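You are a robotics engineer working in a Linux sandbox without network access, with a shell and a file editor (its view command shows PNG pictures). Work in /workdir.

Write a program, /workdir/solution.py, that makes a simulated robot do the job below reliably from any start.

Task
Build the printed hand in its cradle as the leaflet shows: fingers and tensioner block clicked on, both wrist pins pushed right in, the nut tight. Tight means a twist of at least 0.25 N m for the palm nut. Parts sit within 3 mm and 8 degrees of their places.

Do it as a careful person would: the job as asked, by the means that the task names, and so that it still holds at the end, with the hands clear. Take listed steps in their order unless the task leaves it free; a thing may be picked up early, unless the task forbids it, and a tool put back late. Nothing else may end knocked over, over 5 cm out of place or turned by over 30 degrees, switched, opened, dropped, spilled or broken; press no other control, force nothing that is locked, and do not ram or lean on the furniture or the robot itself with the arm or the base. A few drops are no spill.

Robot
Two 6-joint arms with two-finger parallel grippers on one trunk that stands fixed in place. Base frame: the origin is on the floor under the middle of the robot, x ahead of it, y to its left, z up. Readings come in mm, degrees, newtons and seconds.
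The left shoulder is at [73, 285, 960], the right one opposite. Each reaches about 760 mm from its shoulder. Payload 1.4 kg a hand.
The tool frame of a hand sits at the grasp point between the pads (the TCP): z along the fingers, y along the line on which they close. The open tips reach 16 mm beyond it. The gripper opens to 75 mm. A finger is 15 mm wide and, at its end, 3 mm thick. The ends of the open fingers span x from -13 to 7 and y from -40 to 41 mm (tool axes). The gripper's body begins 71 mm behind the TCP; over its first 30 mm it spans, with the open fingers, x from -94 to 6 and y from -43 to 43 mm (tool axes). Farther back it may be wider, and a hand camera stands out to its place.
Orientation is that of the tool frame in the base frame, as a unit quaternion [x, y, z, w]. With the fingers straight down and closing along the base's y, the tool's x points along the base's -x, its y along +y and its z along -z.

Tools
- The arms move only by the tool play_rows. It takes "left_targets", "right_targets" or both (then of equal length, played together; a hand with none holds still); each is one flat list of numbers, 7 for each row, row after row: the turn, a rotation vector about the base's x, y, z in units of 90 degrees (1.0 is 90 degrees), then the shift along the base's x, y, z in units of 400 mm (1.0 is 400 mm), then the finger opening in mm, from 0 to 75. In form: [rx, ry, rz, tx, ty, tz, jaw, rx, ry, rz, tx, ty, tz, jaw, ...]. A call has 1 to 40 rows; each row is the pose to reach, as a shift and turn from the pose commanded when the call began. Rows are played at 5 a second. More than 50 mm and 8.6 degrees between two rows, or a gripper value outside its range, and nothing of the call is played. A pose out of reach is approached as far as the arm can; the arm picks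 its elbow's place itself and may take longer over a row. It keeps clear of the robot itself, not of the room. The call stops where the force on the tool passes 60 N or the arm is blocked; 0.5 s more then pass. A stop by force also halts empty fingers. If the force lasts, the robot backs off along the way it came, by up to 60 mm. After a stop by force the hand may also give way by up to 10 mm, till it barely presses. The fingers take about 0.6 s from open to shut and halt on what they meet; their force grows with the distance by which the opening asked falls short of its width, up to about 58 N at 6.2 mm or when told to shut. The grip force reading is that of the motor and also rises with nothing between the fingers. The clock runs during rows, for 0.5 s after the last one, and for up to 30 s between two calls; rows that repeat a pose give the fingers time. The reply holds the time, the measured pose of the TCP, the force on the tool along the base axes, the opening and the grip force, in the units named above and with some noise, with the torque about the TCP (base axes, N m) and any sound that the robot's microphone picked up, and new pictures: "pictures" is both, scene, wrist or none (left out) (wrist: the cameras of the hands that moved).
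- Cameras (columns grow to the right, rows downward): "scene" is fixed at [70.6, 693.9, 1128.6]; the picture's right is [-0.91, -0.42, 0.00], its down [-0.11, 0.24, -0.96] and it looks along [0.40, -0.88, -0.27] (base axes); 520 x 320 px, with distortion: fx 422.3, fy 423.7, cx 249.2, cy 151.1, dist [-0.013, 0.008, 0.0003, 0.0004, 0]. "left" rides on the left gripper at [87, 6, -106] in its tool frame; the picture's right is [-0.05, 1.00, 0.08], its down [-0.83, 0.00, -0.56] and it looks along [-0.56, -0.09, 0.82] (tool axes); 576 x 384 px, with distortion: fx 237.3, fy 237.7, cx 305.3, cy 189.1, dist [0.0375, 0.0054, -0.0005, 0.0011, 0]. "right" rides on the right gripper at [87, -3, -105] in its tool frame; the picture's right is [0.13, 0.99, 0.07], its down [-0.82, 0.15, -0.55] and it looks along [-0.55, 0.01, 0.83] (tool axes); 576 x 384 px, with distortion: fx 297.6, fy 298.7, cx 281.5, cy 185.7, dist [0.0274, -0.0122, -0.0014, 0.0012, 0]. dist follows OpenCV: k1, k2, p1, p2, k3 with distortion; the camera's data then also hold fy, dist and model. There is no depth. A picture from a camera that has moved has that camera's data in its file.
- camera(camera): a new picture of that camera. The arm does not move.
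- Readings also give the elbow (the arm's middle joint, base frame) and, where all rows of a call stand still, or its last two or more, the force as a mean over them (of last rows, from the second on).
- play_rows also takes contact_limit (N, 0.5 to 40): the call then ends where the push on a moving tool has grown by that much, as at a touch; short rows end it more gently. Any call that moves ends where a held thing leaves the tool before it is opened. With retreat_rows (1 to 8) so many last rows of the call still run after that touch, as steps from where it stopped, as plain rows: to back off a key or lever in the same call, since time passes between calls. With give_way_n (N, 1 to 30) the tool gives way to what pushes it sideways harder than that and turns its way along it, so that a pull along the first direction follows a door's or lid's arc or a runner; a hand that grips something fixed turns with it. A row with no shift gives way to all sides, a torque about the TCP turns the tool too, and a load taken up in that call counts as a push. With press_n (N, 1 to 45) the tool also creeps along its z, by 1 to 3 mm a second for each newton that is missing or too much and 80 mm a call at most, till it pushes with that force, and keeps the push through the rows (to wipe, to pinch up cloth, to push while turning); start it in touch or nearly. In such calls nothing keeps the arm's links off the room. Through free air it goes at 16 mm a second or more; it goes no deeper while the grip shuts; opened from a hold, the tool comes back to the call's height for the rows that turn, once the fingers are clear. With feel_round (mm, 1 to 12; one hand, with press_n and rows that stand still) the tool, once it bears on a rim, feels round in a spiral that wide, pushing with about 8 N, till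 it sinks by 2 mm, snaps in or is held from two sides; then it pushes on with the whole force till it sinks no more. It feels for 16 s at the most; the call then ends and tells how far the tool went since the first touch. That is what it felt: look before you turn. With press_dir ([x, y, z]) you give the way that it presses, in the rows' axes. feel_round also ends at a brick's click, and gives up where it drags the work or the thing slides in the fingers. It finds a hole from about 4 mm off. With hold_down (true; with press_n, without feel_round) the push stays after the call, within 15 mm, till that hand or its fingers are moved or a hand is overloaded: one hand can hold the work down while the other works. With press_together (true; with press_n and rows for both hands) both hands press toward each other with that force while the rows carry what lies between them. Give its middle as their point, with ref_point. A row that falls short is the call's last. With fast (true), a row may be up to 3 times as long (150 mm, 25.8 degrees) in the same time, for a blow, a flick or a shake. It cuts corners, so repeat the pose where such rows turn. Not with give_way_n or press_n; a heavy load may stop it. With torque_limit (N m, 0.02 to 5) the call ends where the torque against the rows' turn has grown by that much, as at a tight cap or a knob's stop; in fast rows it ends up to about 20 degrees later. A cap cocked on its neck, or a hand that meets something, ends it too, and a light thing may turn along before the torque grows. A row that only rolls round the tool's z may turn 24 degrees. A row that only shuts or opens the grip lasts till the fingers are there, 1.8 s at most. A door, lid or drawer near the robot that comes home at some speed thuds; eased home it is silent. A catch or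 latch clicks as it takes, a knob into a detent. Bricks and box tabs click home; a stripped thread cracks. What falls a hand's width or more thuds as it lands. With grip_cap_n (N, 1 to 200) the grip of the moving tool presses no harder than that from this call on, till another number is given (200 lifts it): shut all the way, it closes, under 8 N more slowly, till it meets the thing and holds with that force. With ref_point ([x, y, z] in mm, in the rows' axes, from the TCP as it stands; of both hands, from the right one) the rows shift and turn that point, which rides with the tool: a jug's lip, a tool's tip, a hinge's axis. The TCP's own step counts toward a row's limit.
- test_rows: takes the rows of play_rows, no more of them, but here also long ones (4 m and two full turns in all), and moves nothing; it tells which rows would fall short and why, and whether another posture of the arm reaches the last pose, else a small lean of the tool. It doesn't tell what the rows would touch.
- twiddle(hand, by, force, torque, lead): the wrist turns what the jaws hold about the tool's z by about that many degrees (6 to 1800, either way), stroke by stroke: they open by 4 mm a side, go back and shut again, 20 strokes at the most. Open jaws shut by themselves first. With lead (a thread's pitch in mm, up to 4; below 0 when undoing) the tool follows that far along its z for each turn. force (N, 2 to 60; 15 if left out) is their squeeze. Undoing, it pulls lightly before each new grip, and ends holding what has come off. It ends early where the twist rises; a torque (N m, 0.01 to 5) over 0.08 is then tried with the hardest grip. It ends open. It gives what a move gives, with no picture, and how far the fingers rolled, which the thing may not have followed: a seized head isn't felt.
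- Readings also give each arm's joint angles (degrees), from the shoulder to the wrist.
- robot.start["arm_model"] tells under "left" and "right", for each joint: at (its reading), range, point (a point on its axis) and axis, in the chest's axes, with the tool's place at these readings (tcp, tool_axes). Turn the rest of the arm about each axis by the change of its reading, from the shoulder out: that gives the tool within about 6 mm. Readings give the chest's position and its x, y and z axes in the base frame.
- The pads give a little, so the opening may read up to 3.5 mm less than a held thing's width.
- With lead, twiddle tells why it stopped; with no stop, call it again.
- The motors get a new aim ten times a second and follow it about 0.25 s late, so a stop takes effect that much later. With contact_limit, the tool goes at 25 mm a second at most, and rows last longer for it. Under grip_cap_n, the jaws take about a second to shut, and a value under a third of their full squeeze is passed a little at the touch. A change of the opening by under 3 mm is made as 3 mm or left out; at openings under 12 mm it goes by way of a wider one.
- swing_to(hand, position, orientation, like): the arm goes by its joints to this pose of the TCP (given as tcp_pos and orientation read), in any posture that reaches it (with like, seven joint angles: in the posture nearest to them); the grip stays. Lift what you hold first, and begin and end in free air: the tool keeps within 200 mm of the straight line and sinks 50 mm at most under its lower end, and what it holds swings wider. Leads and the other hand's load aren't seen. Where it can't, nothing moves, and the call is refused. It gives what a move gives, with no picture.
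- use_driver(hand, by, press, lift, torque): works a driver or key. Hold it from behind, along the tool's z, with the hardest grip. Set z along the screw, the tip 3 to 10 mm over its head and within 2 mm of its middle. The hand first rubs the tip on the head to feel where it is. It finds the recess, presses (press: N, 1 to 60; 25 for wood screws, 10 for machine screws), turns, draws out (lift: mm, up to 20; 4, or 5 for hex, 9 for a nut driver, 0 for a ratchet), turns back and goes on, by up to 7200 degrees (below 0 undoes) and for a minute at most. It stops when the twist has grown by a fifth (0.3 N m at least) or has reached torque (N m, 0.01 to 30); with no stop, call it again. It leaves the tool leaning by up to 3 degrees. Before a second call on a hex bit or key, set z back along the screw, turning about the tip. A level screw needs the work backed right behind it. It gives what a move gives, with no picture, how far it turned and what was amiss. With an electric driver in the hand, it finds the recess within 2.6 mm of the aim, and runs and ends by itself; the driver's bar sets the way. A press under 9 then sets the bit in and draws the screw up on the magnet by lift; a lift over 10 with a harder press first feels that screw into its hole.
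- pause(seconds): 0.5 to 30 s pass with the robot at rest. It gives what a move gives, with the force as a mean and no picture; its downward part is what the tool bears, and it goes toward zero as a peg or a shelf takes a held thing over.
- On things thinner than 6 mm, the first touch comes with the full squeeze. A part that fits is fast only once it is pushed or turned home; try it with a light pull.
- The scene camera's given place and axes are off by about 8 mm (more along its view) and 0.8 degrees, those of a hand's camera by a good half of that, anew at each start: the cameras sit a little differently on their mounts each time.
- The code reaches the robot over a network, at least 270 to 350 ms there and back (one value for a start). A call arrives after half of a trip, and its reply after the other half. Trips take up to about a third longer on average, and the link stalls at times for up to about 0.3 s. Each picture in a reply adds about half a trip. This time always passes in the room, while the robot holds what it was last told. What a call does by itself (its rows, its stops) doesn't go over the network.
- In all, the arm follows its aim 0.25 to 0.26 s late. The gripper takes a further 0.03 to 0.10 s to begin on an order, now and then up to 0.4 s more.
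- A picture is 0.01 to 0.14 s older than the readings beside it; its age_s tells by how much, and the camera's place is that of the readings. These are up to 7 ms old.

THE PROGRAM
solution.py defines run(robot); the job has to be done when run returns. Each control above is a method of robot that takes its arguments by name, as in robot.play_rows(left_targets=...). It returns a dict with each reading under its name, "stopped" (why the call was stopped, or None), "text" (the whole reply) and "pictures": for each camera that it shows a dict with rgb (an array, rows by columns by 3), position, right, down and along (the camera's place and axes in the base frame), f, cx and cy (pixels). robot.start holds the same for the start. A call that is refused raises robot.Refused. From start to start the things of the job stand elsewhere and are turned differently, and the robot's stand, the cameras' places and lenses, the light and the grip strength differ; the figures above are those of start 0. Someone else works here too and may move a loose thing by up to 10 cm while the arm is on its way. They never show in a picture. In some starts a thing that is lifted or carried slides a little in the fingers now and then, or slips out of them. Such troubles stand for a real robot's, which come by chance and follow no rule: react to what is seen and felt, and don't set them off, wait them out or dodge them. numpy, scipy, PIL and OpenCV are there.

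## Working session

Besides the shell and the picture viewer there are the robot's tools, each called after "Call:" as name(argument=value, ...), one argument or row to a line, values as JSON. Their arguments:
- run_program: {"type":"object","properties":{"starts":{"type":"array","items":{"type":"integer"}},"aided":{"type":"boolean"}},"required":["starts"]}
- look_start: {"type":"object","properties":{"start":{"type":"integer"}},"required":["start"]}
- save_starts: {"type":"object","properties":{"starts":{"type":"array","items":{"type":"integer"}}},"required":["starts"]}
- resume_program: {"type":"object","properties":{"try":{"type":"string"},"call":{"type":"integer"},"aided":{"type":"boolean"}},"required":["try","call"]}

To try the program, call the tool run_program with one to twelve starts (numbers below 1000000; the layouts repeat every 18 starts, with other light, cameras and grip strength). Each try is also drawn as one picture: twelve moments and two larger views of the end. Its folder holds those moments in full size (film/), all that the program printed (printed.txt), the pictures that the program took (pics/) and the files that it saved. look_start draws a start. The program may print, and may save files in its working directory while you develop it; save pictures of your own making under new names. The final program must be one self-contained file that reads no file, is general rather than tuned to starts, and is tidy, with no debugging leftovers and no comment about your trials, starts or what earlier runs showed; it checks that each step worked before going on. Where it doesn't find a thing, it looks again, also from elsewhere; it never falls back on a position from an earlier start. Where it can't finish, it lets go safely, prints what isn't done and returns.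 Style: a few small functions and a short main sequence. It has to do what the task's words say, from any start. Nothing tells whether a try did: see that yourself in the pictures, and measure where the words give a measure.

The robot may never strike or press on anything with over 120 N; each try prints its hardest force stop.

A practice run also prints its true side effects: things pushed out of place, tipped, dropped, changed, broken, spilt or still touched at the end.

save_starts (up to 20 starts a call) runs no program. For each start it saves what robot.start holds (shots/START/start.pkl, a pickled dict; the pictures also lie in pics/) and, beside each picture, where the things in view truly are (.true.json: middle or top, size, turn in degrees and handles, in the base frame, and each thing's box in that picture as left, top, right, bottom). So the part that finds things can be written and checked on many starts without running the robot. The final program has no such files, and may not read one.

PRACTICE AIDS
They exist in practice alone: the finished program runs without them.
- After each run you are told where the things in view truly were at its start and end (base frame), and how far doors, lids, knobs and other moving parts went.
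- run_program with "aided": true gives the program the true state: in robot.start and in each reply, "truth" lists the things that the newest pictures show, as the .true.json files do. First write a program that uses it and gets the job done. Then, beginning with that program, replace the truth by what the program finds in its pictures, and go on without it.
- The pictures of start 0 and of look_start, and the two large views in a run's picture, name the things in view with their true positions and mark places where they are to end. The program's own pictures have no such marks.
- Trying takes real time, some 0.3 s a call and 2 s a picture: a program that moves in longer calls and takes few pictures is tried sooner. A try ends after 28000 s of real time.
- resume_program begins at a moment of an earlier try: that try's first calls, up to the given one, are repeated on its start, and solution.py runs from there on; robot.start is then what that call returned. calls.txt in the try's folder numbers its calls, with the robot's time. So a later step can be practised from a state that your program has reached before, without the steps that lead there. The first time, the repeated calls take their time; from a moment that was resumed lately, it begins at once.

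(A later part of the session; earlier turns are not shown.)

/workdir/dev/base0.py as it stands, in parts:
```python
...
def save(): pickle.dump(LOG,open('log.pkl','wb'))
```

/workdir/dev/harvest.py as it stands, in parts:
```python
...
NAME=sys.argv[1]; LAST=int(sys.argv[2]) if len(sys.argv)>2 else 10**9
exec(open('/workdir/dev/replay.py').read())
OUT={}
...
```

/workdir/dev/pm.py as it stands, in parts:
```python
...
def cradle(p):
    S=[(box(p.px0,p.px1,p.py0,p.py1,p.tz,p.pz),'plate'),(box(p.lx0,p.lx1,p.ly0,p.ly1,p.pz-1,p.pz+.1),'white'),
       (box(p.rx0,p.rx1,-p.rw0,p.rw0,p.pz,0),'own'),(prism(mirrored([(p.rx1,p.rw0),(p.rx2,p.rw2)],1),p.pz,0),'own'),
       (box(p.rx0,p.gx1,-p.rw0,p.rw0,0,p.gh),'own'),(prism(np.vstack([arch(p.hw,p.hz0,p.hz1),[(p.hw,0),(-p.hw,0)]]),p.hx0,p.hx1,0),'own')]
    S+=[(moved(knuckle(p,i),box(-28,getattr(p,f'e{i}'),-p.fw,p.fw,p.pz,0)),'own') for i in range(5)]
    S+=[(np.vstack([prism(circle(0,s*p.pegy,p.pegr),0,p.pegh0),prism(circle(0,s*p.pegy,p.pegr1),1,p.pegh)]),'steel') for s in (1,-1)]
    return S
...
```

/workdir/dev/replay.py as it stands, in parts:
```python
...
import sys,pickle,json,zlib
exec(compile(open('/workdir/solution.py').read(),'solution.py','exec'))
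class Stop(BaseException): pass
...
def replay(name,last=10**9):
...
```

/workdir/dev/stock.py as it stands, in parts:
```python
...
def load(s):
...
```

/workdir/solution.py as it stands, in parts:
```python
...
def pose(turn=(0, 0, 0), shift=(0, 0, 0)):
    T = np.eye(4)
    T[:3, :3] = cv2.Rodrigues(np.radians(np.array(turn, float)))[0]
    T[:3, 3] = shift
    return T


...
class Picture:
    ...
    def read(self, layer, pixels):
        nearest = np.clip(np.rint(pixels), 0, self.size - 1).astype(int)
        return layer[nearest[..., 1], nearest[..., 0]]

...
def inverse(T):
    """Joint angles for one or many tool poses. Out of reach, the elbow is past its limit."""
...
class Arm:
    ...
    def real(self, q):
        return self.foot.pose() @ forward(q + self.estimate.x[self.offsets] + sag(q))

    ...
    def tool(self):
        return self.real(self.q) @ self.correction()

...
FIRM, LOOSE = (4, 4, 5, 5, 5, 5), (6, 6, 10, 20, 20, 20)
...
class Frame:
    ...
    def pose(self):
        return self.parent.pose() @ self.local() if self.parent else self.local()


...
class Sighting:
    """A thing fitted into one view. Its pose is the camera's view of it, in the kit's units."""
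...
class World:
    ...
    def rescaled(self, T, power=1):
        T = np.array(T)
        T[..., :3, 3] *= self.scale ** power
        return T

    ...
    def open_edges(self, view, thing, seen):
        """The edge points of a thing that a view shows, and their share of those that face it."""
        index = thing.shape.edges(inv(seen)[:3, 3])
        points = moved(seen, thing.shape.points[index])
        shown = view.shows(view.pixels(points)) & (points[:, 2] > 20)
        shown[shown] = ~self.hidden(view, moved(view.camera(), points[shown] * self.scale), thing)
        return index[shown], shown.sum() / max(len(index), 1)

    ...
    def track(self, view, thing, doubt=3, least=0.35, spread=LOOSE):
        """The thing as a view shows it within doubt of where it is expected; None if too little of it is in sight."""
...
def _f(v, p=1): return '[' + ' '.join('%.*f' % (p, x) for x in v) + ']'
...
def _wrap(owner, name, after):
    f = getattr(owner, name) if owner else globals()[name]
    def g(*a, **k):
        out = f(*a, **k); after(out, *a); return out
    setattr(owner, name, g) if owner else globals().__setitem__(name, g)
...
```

View /workdir/v/a.png

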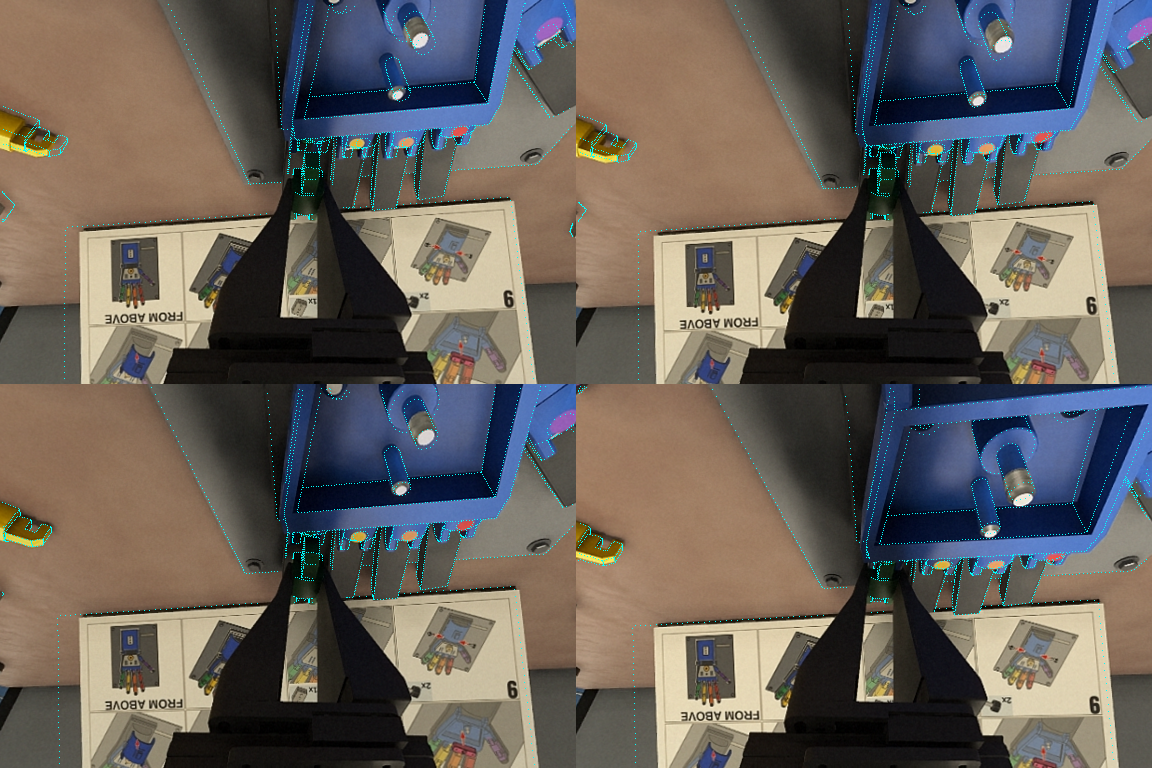

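```bash
cd /workdir && cat > /tmp/r48.py <<'E'
import sys
exec(open('/workdir/dev/replay.py').read().replace('/workdir/solution.py','/tmp/sol_030.py'))
OUT=sys.stdout; D=[]
def after(out,b,*a):
    arm=b.arm; s=getattr(b.cradle,'seen',None); w=b.world
    if s and s.view is out and norm(s.pose[:3,3])<260:
        # refit with a wide search
        t=w.track(out,b.cradle,12,0.1,LOOSE); t=Sighting(out,b.cradle,t.pose,w.open_edges(out,b.cradle,t.pose)[0]) if t else s
        true=b.cradle.pose()@inv(w.rescaled(t.pose))@inv(arm.bracket.pose())
        D.append(np.r_[LOG.n,arm.side=='left',arm.q,inverse(inv(arm.foot.base)@arm.real(arm.q))[2],s.edges,t.edges,(true-arm.real(arm.q))[:3,3],(true-arm.tool())[:3,3],arm.force])
_wrap(Builder,'look',after)
import io; sys.stdout=io.StringIO()
b=replay(sys.argv[1],int(sys.argv[2])); np.save(f'/tmp/D_{sys.argv[1]}.npy',D)
for arm in b.arms: print(arm.side,_f(b.world.estimate.x[arm.foot.own]),_f(b.world.estimate.x[arm.offsets]),b.world.scale,file=OUT)
E
(python3 /tmp/r48.py 030_start48 700 &  python3 /tmp/r48.py 030_start47 372; wait); python3 - <<'E'
import numpy as np
np.set_printoptions(suppress=True,precision=1,linewidth=200)
D=np.load('/tmp/D_030_start48.npy')
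for r in D[(D[:,0]<420)][::2]: print('%d %d'%tuple(r[:2]),r[2:8].round(),'%.0f e %.2f %.2f'%tuple(r[8:11]),r[11:14],r[14:17],r[19].round())
E
```

```text
left [0.0 -1.0 -0.0 -11.7 0.1 0.7] [-0.1 0.2 0.3 -3.1 -0.1 -0.4] 0.9337015090398407
right [-0.2 -1.0 -0.0 12.2 -0.4 -2.0] [-0.2 0.1 0.7 2.2 -0.5 0.2] 0.9337015090398407
left [0.2 -1.1 -0.0 16.2 -1.6 -4.1] [-0.1 0.3 0.4 3.8 -0.6 -1.5] 0.9435087904194995
right [-0.4 -0.8 0.0 -19.7 -2.4 6.5] [0.1 0.3 1.4 -6.6 -0.3 4.2] 0.9435087904194995
101 0 [26. 35. 78. 50.  9. 15.] 85 e 0.74 0.72 [-1.   1.   0.2] [-0.3  0.5  0.1] 1.0
116 0 [26. 42. 80. 40.  8. 15.] 87 e 0.62 0.66 [ 0.9 -0.1 -0.3] [ 0.7  0.1 -0.5] 7.0
132 0 [18. 59. 35. 74.  6. 19.] 47 e 0.48 0.70 [ 8.2  0.7 -5.8] [ 5.2  1.  -3.8] -1.0
142 0 [18. 60. 42. 66.  6. 19.] 53 e 0.42 0.62 [ 5.3 -0.3 -3.8] [ 4.4  0.1 -3.3] 7.0
146 0 [18. 59. 42. 66.  7. 20.] 53 e 0.42 0.66 [ 5.2 -0.5 -4.7] [ 3.8 -0.1 -2. ] -1.0
155 0 [18. 59. 43. 65.  7. 19.] 54 e 0.55 0.67 [ 4.1  0.5 -3.8] [ 2.5  0.1 -1.4] -1.0
170 0 [18. 59. 44. 64.  7. 19.] 54 e 0.60 0.64 [ 3.8  1.1 -3. ] [ 1.8  0.7 -1.8] 5.0
173 0 [18. 58. 44. 65.  7. 19.] 55 e 0.63 0.64 [ 2.2  0.8 -3.3] [ 0.9  0.3 -1.6] -0.0
189 0 [18. 58. 46. 62.  8. 19.] 56 e 0.64 0.63 [ 2.1 -0.5 -2.5] [ 0.9  0.5 -1.2] -2.0
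206 0 [18. 59. 47. 60.  7. 19.] 57 e 0.59 0.64 [ 2.8  0.8 -1.1] [ 1.3  0.4 -0.3] 4.0
210 0 [18. 58. 45. 64.  7. 19.] 55 e 0.65 0.66 [ 1.8  1.5 -2.2] [ 0.9  0.8 -0.8] 1.0
225 0 [18. 55. 44. 67.  8. 19.] 54 e 0.63 0.65 [ 0.7 -0.1 -2.1] [ 0.2 -0.1 -0.8] -1.0
274 0 [21. 53. 46. 63.  7. 15.] 56 e 0.68 0.69 [ 2.4 -0.6 -0.8] [ 1.3 -0.6 -0. ] -1.0
286 0 [21. 58. 49. 55.  8. 15.] 59 e 0.67 0.67 [1.5 0.4 0.2] [ 0.5 -0.4  0.3] 7.0
296 0 [ 15.  56.  43.  73. -31. -65.] 54 e 0.70 0.72 [ 4.6 -0.4 -0.8] [ 2.3 -0.   1.8] -0.0
314 0 [ 47.  30. 102.  36. -16. -42.] 107 e 0.77 0.77 [1.  0.2 1. ] [-0.3  0.4  0.4] 2.0
325 0 [ 51.  32.  98.  36. -15. -39.] 103 e 0.83 0.82 [ 0.4 -1.1  1.8] [-0.6 -1.   1.3] 1.0
337 0 [23. 58. 45. 58.  5. 10.] 55 e 0.65 0.66 [ 2.3 -0.5 -0.9] [ 0.9  0.  -0.2] 2.0
353 0 [23. 56. 41. 64.  5. 10.] 52 e 0.65 0.67 [ 2.1  0.3 -1.5] [ 1.5 -0.4  0.2] -1.0
384 0 [26. 58. 44. 59.  4.  5.] 54 e 0.66 0.68 [ 1.4 -1.4 -1.2] [ 0.2 -0.7 -0.2] 1.0
404 0 [26. 58. 37. 65.  4.  6.] 49 e 0.64 0.65 [ 1.9 -0.1 -1.5] [ 1.  -0.9  0.9] -1.0
```

```bash
cd /workdir && ls && wc -l src/* && cat dev/build.sh
```

```text
__pycache__
data
dev
pics
runs
shots
solution.py
src
start0
v
  194 src/10_geometry.py
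  116 src/20_shapes.py
  106 src/30_picture.py
  253 src/40_arm.py
  358 src/50_world.py
  308 src/60_plan.py
  499 src/70_task.py
 1834 total
#!/bin/bash
cd /workdir; cat src/[0-9]*.py > solution.py
for f in "$@"; do if [ $f = dev ]; then cat dev/harness.py >> solution.py; else cat $f >> solution.py; fi; done
python3 -m py_compile solution.py
```

```bash
cd /workdir && cat src/70_task.py
```

```text
# ---------------------------------------------------------------- the job

# Where the fingers go for pictures of the table: bearing, distance and height from an arm's foot, roll and lean.
FIRST_LOOK = [(bearing, 390, -25, -90, 0) for bearing in (70, 45, 20, -5, -30)] + [
    (-45, 360, 0, 0, 15), (-20, 280, 0, 0, 0), (10, 380, 0, 0, 20), (60, 300, 0, 0, 2)]
SECOND_LOOK = [(60, 440, -60, 0, 15), (40, 560, -60, 0, 30), (10, 500, -60, -45, 15), (-10, 500, -60, 0, 30),
               (-30, 380, -60, -45, 15), (0, 260, -60, -45, 0), (30, 380, -60, 90, 0), (60, 500, -60, 90, 15)]
NUDGES = [(0, 0, 0), (0, 0, 0), (0.3, 0.8, 0.6), (0.3, -0.8, -0.6), (1.2, 0, -0.8), (-1, 0, 0.8)]
RIGHT_IN = 1.6  # how far a wrist pin may stand out
SNUG, TIGHT = 0.33, 0.45  # N m as read, with the joints' friction; the nut has to withstand the one thrice or the other once


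class Builder:
    def __init__(self, robot):
        self.cradle = Thing('cradle', 'grey', cradle_solids(), 2.5)
        self.parts = kit(self.cradle)
        self.held, self.grasp, self.sounds = None, None, set()
        self.world = World([self.cradle, *self.parts])
        self.arms = [Arm(robot, side, self.world.estimate, self.sounds) for side in ('left', 'right')]
        for self.arm in self.arms:
            self.arm.find_camera(robot.start['pictures'][self.arm.side])

    def use(self, arm):
        """Hands the work to an arm; the other one makes way."""
        if arm is not self.arm:
            self.arm.park()
            self.arm = arm
            arm.steady()

    # Looking

    def survey(self, arm, stations):
        """Pictures of an arm's side of the table."""
        self.use(arm)
        views, sign, arm.jaw = [], np.sign(arm.foot.base[1, 3]), 75
        for bearing, distance, height, roll, lean in stations:
            T = at(yaw=sign * bearing) @ pose((0, 180 - lean, 0), (distance, 0, height)) @ at(yaw=-sign * roll)
            arm.travel(arm.real(inverse(T)))
            views.append(arm.photograph())
        return views

    def nearest_arms(self, spot):
        return sorted(self.arms, key=lambda arm: norm(arm.foot.base[:3, 3] - spot))

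    def circle_round(self, spot):
        """Pictures of a spot from three sides."""
        arm = self.nearest_arms(spot)[0]
        x, y, _ = (spot - arm.foot.base[:3, 3]) * np.sign(arm.foot.base[:3, 3])
        bearing, distance = np.degrees(np.arctan2(y, x)), np.clip(np.hypot(x, y), 240, 520)
        return self.survey(arm, [(bearing, distance, -60, roll, (distance - 220) / 10) for roll in (-70, 0, 70)])

    def take_stock(self):
        """Finds the cradle, the leaflet behind it, and the parts."""
        world = self.world
        views = [view for arm in self.arms for view in self.survey(arm, FIRST_LOOK)]
        world.calibrate(views, [part for part in self.parts if part.colour in FINGERS or part.name == 'cuff'])
        if not world.find_fixture(self.cradle, views, at(440, -50, world.level), (150, 450, 36)):
            raise Trouble('the cradle was not found')
        leaflet = Thing('leaflet', 'white', [(prism([(0, 0), (155, 277), (155, 0)], -218, 218, 1) / world.scale, 'own')], 6)
        world.find_fixture(leaflet, views, at(z=world.level - self.cradle.pose()[2, 3]) @ self.cradle.pose() @ at(230),
                           (64, 120, 12), False)
        world.things.append(leaflet)
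        for part in self.parts:
            part.frame = None
        plain_last = sorted(self.parts, key=lambda part: (part.least_score, 'orange' in part.name, 'tip' not in part.name))
        for part in [part for part in plain_last if not world.find(part, views, *self.work_area())]:
            if not self.look_closer(part, views):
                self.search(part, world.middle(self.cradle), [SECOND_LOOK])

    def work_area(self):
        return self.cradle.pose() @ at(85), (315, 660)

    def look_closer(self, part, views):
        """Goes to the clearest patches of a part's colour that no known thing accounts for. Tells whether it is there."""
        world = self.world
        spots = [spot for spot in world.spots(views, part, *self.work_area())[:20] if world.distances(spot[None]) > 10]
        return any(world.find(part, self.circle_round(spot), at(*spot), (80, 80)) for spot in spots[:2])

    def search(self, part, spot, rounds):
        """Looks for a part all over the table, beginning on the side of the given spot."""
        surveys = (self.survey(arm, stations) for arm in self.nearest_arms(spot) for stations in rounds)
        return any(self.world.find(part, views, *self.work_area()) or self.look_closer(part, views) for views in surveys)

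    def locate(self, part, spot):
        """Looks for a part round a spot, first in the latest picture, and failing that everywhere."""
        area = at(*spot), (130 + part.shape.radius,) * 2
        if not (self.world.find(part, [self.arm.view], *area) or self.world.find(part, self.circle_round(spot), *area)
                or self.search(part, spot, [SECOND_LOOK, FIRST_LOOK])):
            raise Trouble('it was not found')

    def look(self, skip=None):
        """Takes a picture and learns from the things in it that lie where they were."""
        world, view = self.world, self.arm.photograph()
        for thing in [self.cradle, *self.parts]:
            if thing.frame and thing is not skip:
                sighting = world.track(view, thing, 4 + 8 * view.stretch, 0.1 if thing.shape.radius > 60 else 0.4, FIRM)
                if sighting and sighting.edges > 0.3:
                    world.accept(sighting)
        world.estimate.solve()
        return view

    def doubt_hand(self, spread=IN_PLACE):
        """The parts that don't click have some play, so a touch may have moved them."""
        for part in self.parts:
            if part.mounted and not part.clicks:
                self.world.put(part, self.seat(part), part.base, spread)

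    def view_hand(self, T):
        self.arm.travel(T)
        self.doubt_hand()
        return self.look()

    def confirm(self, part):
        """Looks at a loose part from nearby. Tells whether it is seen to lie as was thought."""
        world, view = self.world, self.look(part)
        sighting = world.track(view, part, 7 + 5 * view.stretch, 0.2, FIRM)
        if not sighting or sighting.edges < 0.38 or sighting.colours < 0.1:
            return False
        highest = max(map(world.floor, moved(part.pose(), part.shape.skin[:20] * world.scale)))
        world.put(part, part.pose(), world.table, ON_CRADLE if part.touched and highest > world.level else ON_TABLE)
        world.accept(sighting)
        world.estimate.solve()
        return True

    def inspect_hold(self, part, anew=False):
        """Sees how the part sits in the fingers, and returns the tool's pose in the part's frame."""
        world, view = self.world, self.look(part)
        if self.arm.opening < self.grasp.width / 2:
            raise Trouble('it is not in the hand')
        sighting = world.track(view, part, 6, 0.1, FIRM)
        if sighting and sighting.edges > 0.3:
            slipped = not near(sighting.pose, world.seen_from(view, part.pose()), 6, 6)
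            if slipped or anew:
                world.put(part, part.pose(), Hand(self.arm), SLIPPED if slipped else GRIPPED, PAD)
            world.accept(sighting)
            world.estimate.solve()
        return inv(part.frame.local())

    def seat(self, part):
        """Where a part belongs, turned the way that is nearest to how it is now."""
        return min((part.base.pose() @ self.world.rescaled(place) for place in part.places),
                   key=lambda T: norm((T - part.pose())[:3, :3]))

    # Carrying

    def approach(self, part, grasp, sure):
        """Brings the open jaws round a part. Unless sure of its place, gives up if it is not seen there."""
        self.use(grasp.arm)
        arm, arm.jaw, T = grasp.arm, 75, tool_pose(grasp, part.pose())
        arm.travel(at(z=10) @ T @ at(*moved(inv(T), self.world.middle(part))[:2] - (8, 0), -55 - 0.4 * part.shape.radius))
        if not (self.confirm(part) or sure):
            return False
        arm.grip(grasp.opening)
        for _ in range(3):
            arm.settle(at(z=19) @ tool_pose(grasp, part.pose()), 4)
            before = inv(arm.tool()) @ part.pose()
            if not (self.confirm(part) or sure):
                return False
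            if near(before, inv(arm.tool()) @ part.pose(), 4, 10):
                break
        T, part.touched = tool_pose(grasp, part.pose()), True
        self.world.put(part, part.pose(), self.world.table, ON_TABLE)
        arm.settle(at(z=17) @ T, (2, 2, 5))
        arm.settle(T, 1.3)
        if (arm.tool() - T)[2, 3] > 4.5:
            raise Trouble('a finger came down on something')
        return True

    def seize(self, part, grasp):
        arm = self.arm
        held = inv(arm.tool()) @ part.pose() @ grasp.hold
        held = pose(twist(held)[:3] * Y, moved(held, PAD) * (1, 0, 1)) @ at(*-PAD) @ inv(grasp.hold)
        arm.grip(0)
        if abs(arm.opening + 1.5 - grasp.width) > 4:
            raise Trouble('the grip missed')
        self.held, self.grasp = part, grasp
        self.world.put(part, Hand(arm).pose() @ held, Hand(arm), GRIPPED, PAD)

    def lift(self, part):
        if near(self.arm.tool() @ part.frame.local(), self.seat(part), 14, 180):
            self.arm.glide(at(*part.base.pose()[:3, :3] @ part.entry) @ self.arm.tool())
        self.arm.rise(50)
        self.inspect_hold(part)

    def set_down(self, part, T):
        arm = self.arm
        arm.travel(at(z=50) @ T @ inv(part.frame.local()))
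        hold = self.inspect_hold(part, True)
        arm.glide(at(z=5) @ T @ hold)
        arm.press(T @ hold)
        self.world.put(part, self.world.lying(part, T, part.rests), self.world.table, ON_TABLE)
        self.let_go(self.grasp.width + 12)

    def drag(self, part, T):
        arm, start, shift = self.arm, self.arm.tool(), (T - part.pose())[:3, 3]
        for share in np.linspace(0, 1, int(norm(shift) / 15) + 2):
            arm.press(at(*share * shift) @ start, 4)
        arm.press(arm.tool())
        self.world.put(part, at(*(arm.tool() - start)[:2, 3]) @ part.pose(), self.world.table, ON_TABLE)
        arm.rise(50)

    def let_go(self, opening, height=50):
        self.grasp = None
        self.arm.grip(opening)
        self.arm.rise(height)

    def fetch(self, part):
        """Gets a part into a hand that can mount it, setting it down on the way where another grasp is needed."""
        world = self.world
        if not part.frame:
            self.locate(part, world.middle(self.cradle))
        sure = part.frame.parent is part.base
        for _ in range(8):
            (grasp, relay), spot = plan(world, self.arms, part, self.cradle), world.middle(part)
            if not self.approach(part, grasp, sure):
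                self.locate(part, spot)
                sure = norm(world.middle(part) - spot) < 5
                continue
            sure = False
            if not grasp.width:
                self.drag(part, relay)
                continue
            self.seize(part, grasp)
            self.lift(part)
            if relay is None:
                return
            self.set_down(part, relay)
        raise Trouble('it could not be taken')

    def recover(self, part):
        """After a mishap: lifts the hand clear, lays down what it still holds, and looks for the part afresh."""
        arm, world = self.arm, self.world
        if not self.grasp:
            arm.grip(arm.opening + 8)
        arm.rise(np.clip(world.level + 110 - arm.tool()[2, 3], 5, 60))
        if self.grasp and arm.opening > 2:
            self.grasp = self.grasp._replace(width=arm.opening)
            self.set_down(part, plan_rest(world, arm, part, self.cradle))
        self.grasp = None
        arm.grip(75)
        if part.frame and part.frame.parent is not part.base:
            if self.confirm(part) and near(part.pose(), self.seat(part), 3.5, 8):
                self.count_in(part)
            else:
                self.locate(part, world.middle(part))

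    # Joining

    def lower(self, part, nudge):
        """Lines a held part up with its place and brings it there. Returns how far off it comes to rest."""
        arm, way, start = self.arm, part.base.pose()[:3, :3] @ unit(part.entry), norm(part.entry) * self.world.scale + 3
        hold = at(*nudge) @ self.inspect_hold(part, True)
        arm.settle(at(*way * (start + 6)) @ self.seat(part) @ hold, 2)
        self.doubt_hand()
        hold = at(*nudge) @ self.inspect_hold(part)
        arm.settle(at(*way * start) @ self.seat(part) @ hold, 0.7 + 1.3 * abs(way))
        steer = (self.true_place(part) - self.seat(part))[:3, 3] if 'pin' in part.name else 0 * way  # to the palm's hole
        arm.creep(at(*steer) @ self.seat(part) @ hold, way * start - steer)
        self.doubt_hand()
        self.inspect_hold(part)
        return (part.pose() - self.seat(part))[:3, 3]

    def insert(self, part):
        entry = part.base.pose()[:3, :3] @ part.entry
        for nudge in NUDGES:
            off, way = self.lower(part, nudge), unit(entry)
            if 'snap' in self.sounds or off @ way < (4.5 if part.clicks else 3.5) and norm(np.cross(off, way)) < 2.7:
                return
            self.arm.press(at(*entry + way * (5 - off @ way)) @ self.arm.tool())
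        raise Trouble('it did not go in')

    def mount(self, part):
        arm, world = self.arm, self.world
        poses = [part.base.pose() @ world.rescaled(at(*part.entry * 1.5) @ place) @ inv(part.frame.local()) for place in part.places]
        arm.travel(at(z=43) @ min(poses, key=lambda T: arm.strain(T) + abs(arm.joints(T)[5]) / 100))
        self.sounds.discard('snap')
        self.insert(part)
        arm.snap_in(range(12, part.clicks + 1, 10), world.middle(part))
        self.release(part)

    def count_in(self, part):
        part.mounted = True
        self.world.put(part, self.seat(part), part.base, IN_PLACE)

    def release(self, part):
        self.count_in(part)
        self.let_go(self.grasp.width + 6)
        self.arm.grip(75)
        self.doubt_hand()
        self.look()

    # Fastening

    def bridge(self, part, span=77):
        """Presses a part on with the fingertips. Tells whether it snapped."""
        before = self.seat(part)
        arm, T, opening, point, axis = plan_bridge(self.world, self.arms, part, before, self.parts[0], span)
        self.use(arm)
        self.sounds.discard('snap')
        arm.grip(opening)
        self.view_hand(at(z=35) @ T)
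        change = self.seat(part) @ inv(before)
        arm.settle(at(z=8) @ change @ T, (1, 1, 3))
        arm.creep(change @ T, 7 * Z)
        arm.snap_in(range(45 if any(axis) else 15, 66, 10), moved(change, point), axis)
        arm.rise(40)
        return 'snap' in self.sounds

    def regrip(self, part):
        """Takes hold of a part where it sits on the hand."""
        options = [grasp for grasp in grasps(self.world, self.arms, part, part.pose()) if grasp.mounts]
        grasp, part.mounted = cheapest(feasible(self.world, part, part.pose(), options, 6, least_room=-3)), False
        self.approach(part, grasp, True)
        self.seize(part, grasp)

    def tug(self, part):
        """Lifts a part a little. Tells whether the hand comes along."""
        self.regrip(part)
        start, before = self.arm.tool(), self.seat(part)
        self.arm.settle(at(z=6.5) @ start, (4, 4, 1.2))
        self.doubt_hand(LIFTED)
        self.look(part)
        rise = (self.seat(part) - before)[2, 3]
        self.arm.press(start, 4)
        self.arm.press(self.arm.tool())
        self.release(part)
        return rise > 3 or 'snap' in self.sounds

    def click_home(self, part):
        """Tells whether a part could be made to hold. What has popped off meanwhile is pressed on again."""
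        snapped = 'snap' in self.sounds
        if 'pop' in self.sounds:
            self.sounds.clear()
            for other in self.parts:
                if other.colour in FINGERS and other.mounted and (snapped or other is not part):
                    self.bridge(other)
        return snapped or self.bridge(part) or self.bridge(part, 58) or self.tug(part)

    def true_place(self, part):
        """Where a part of the cuff belongs when the cuff is in the middle of its play."""
        return self.seat(part.base) @ self.world.rescaled(part.places[0])

    def gauge(self, view, pin):
        """How far a wrist pin is seen to stand out; endlessly if it has fallen off."""
        world, outs, trials = self.world, np.arange(-2.5, 11, 0.25), []
        poses = self.true_place(pin) @ [pose(-np.interp(out, (2, 5), (5.5, 12)) * Y, -0.5 * Z) @ at(-out) for out in outs]
        for roll in range(0, 60, 15):
            seen = world.seen_from(view, poses @ pose(roll * X))
            trials.append(view.agreement(pin.shape, seen, world.open_edges(view, pin, seen[14])[0], 0.3))
        scores = np.max(trials, axis=0)
        world.put(pin, poses[scores.argmax()], pin.base, FIRM)
        pin.score = scores.max()
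        out = outs[scores.argmax()] if scores.max() > 0.19 else np.inf
        pin.done = out < RIGHT_IN
        return out

    def tap(self, part, face, climb):
        """Pushes a face of a part to its place with an opening finger, which moves more finely than the arm.

        The finger climbs as it goes, so that it doesn't wedge the part.
        """
        face = self.world.rescaled(face)
        _, arm, stance, *_ = plan_tap(self.world, self.arms, part, self.true_place(part), face @ pose(-climb * Y))
        self.use(arm)
        arm.jaw = 14
        self.view_hand(at(z=45) @ self.true_place(part) @ stance)
        arm.settle(at(z=17) @ self.true_place(part) @ stance, (3, 3, 5))
        arm.settle(self.true_place(part) @ stance, 2)
        self.look(part)
        for short in (10.8, 7.2, 3.6, 0):
            T = inv(self.true_place(part) @ face) @ arm.tool() @ at(*FINGERTIP * Z)
            arm.grip(2 * abs(T[0, 3] / T[0, 1]) - 7 - short)
        self.let_go(14)

    def push_in(self, pin, out, taps):
        """Taps a wrist pin in. One that proves to have fallen off or jammed is put in afresh."""
        if taps % 4 < (1 if out == np.inf else 3):
            return self.tap(pin, at(-12, 0, 1.5), 30)
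        pin.mounted = False
        if out == np.inf:
            self.locate(pin, self.world.middle(pin))
        self.add(pin)

    def drive_home(self, pins):
        """Whatever shifts the cuff works the wrist pins out, so they are put back till all are seen to be right in."""
        last, taps = None, 0
        for _ in range(24):
            arm, T = plan_overview(self.arms, self.parts[0])
            self.use(arm)
            arm.jaw = 75
            view = self.view_hand(T)
            outs = {pin: self.gauge(view, pin) for pin in pins}
            wanting = [pin for pin in pins if not pin.done and len(pin.mishaps) < 4]
            if not wanting:
                return
            pin = min(wanting, key=lambda pin: (outs[pin] == np.inf, -outs[pin]))
            last, taps = pin, taps + 1 if pin is last else 0
            try:
                self.push_in(pin, outs[pin], taps)
            except Trouble as trouble:
                self.note(pin, trouble)
                self.let_go(self.arm.opening + 8)

    def centre_cuff(self, block):
        """A cuff that is off along the hand skews the wrist pins. Tells whether it had to be pushed back."""
        off = (inv(self.seat(block.base)) @ block.base.pose())[0, 3]
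        if abs(off) > 0.7:
            self.tap(block, at(yaw=180 * (off > 0)) @ at(-19.7, 0, 13), 14)
        return abs(off) > 0.7

    def wind(self, centre, width):
        """One stroke on the nut, in short steps once it resists. Returns the most torque that it withstood."""
        arm, arm.jaw, poses = self.arm, width + 12, plan_stroke(self.arm, centre)
        arm.follow([arm.joints(at(z=16) @ poses[0])])
        arm.settle(at(z=13) @ poses[0], (1.5, 1.5, 4))
        arm.settle(poses[0], 1.2)
        arm.grip(0)
        torques, count = [0], 2
        while len(poses) and arm.opening > width - 5 and np.mean(torques[-2:]) < TIGHT:
            batch, poses = np.split(poses, [count])
            if arm.turn(batch, max(torques[-1] - 0.06, 0)) or not near(arm.tool(), batch[-1], 7, 20):
                break
            torques.append(arm.torque[2])
            count = 7 if torques[-1] < 0.14 else 2
        arm.press(arm.tool())
        self.let_go(width + 12, 16)
        return np.convolve(torques, (0.5, 0.5)).max()

    def screw(self, nut):
        """Runs the nut down its stud. Tells whether it got tight."""
        world, torques = self.world, []
        for _ in range(36):
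            torques.append(self.wind(self.seat(nut) @ at(z=7), 24.8 * world.scale))
            self.doubt_hand()
            world.put(nut, self.seat(nut), nut.base, (0.3, 0.3, 30, 0.3, 0.3, 3))
            self.look()
            nut.places = [at(2.2, 0, np.clip((inv(nut.base.pose()) @ nut.pose())[2, 3] / world.scale, 30, 38))]
            if torques[-1] >= TIGHT or sum(torque > SNUG for torque in torques) > 2:
                return True
        return False

    def fasten(self, part):
        """Makes a part fast where the leaflet asks for that."""
        if part.name == 'nut' and not self.screw(part):
            raise Trouble('it did not get tight')
        if part.clicks and not self.click_home(part):
            part.mounted = False
            raise Trouble('it did not click')

    def note(self, part, trouble):
        print(f'{part.name}: {trouble}')
        part.mishaps.append(self.arm.tool())

    def add(self, part):
        """Takes a part from wherever it lies and joins it to the hand, starting afresh after a mishap."""
        for attempt in range(5):
            try:
                if attempt:
                    self.recover(part)
                if not part.mounted:
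                    self.fetch(part)
                    self.mount(part)
                self.fasten(part)
                part.done = True
                return
            except Trouble as trouble:
                self.note(part, trouble)
        raise Trouble(f'the {part.name} could not be put on')

    def withdraw(self):
        """Lays down what is still held and takes both hands away from the work."""
        with contextlib.suppress(Trouble):
            if self.grasp:
                self.recover(self.held)
        for arm in self.arms:
            with contextlib.suppress(Trouble):
                arm.park()


def run(robot):
    builder = Builder(robot)
    *hand, first_pin, second_pin, block = builder.parts
    pins = [first_pin, second_pin]
    try:
        builder.take_stock()
        for part in hand + [first_pin]:
            builder.add(part)
        builder.drive_home([first_pin])
        for part in second_pin, block:
            builder.add(part)
            builder.drive_home(pins)
        for _ in range(3):
            if builder.centre_cuff(block):
                builder.drive_home(pins)
    except Trouble as trouble:
        print(f'Stopped: {trouble}.')
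    builder.withdraw()
    undone = [part.name for part in builder.parts if not part.done]
    print('Not done: ' + ', '.join(undone) if undone else 'The hand is built.')
```

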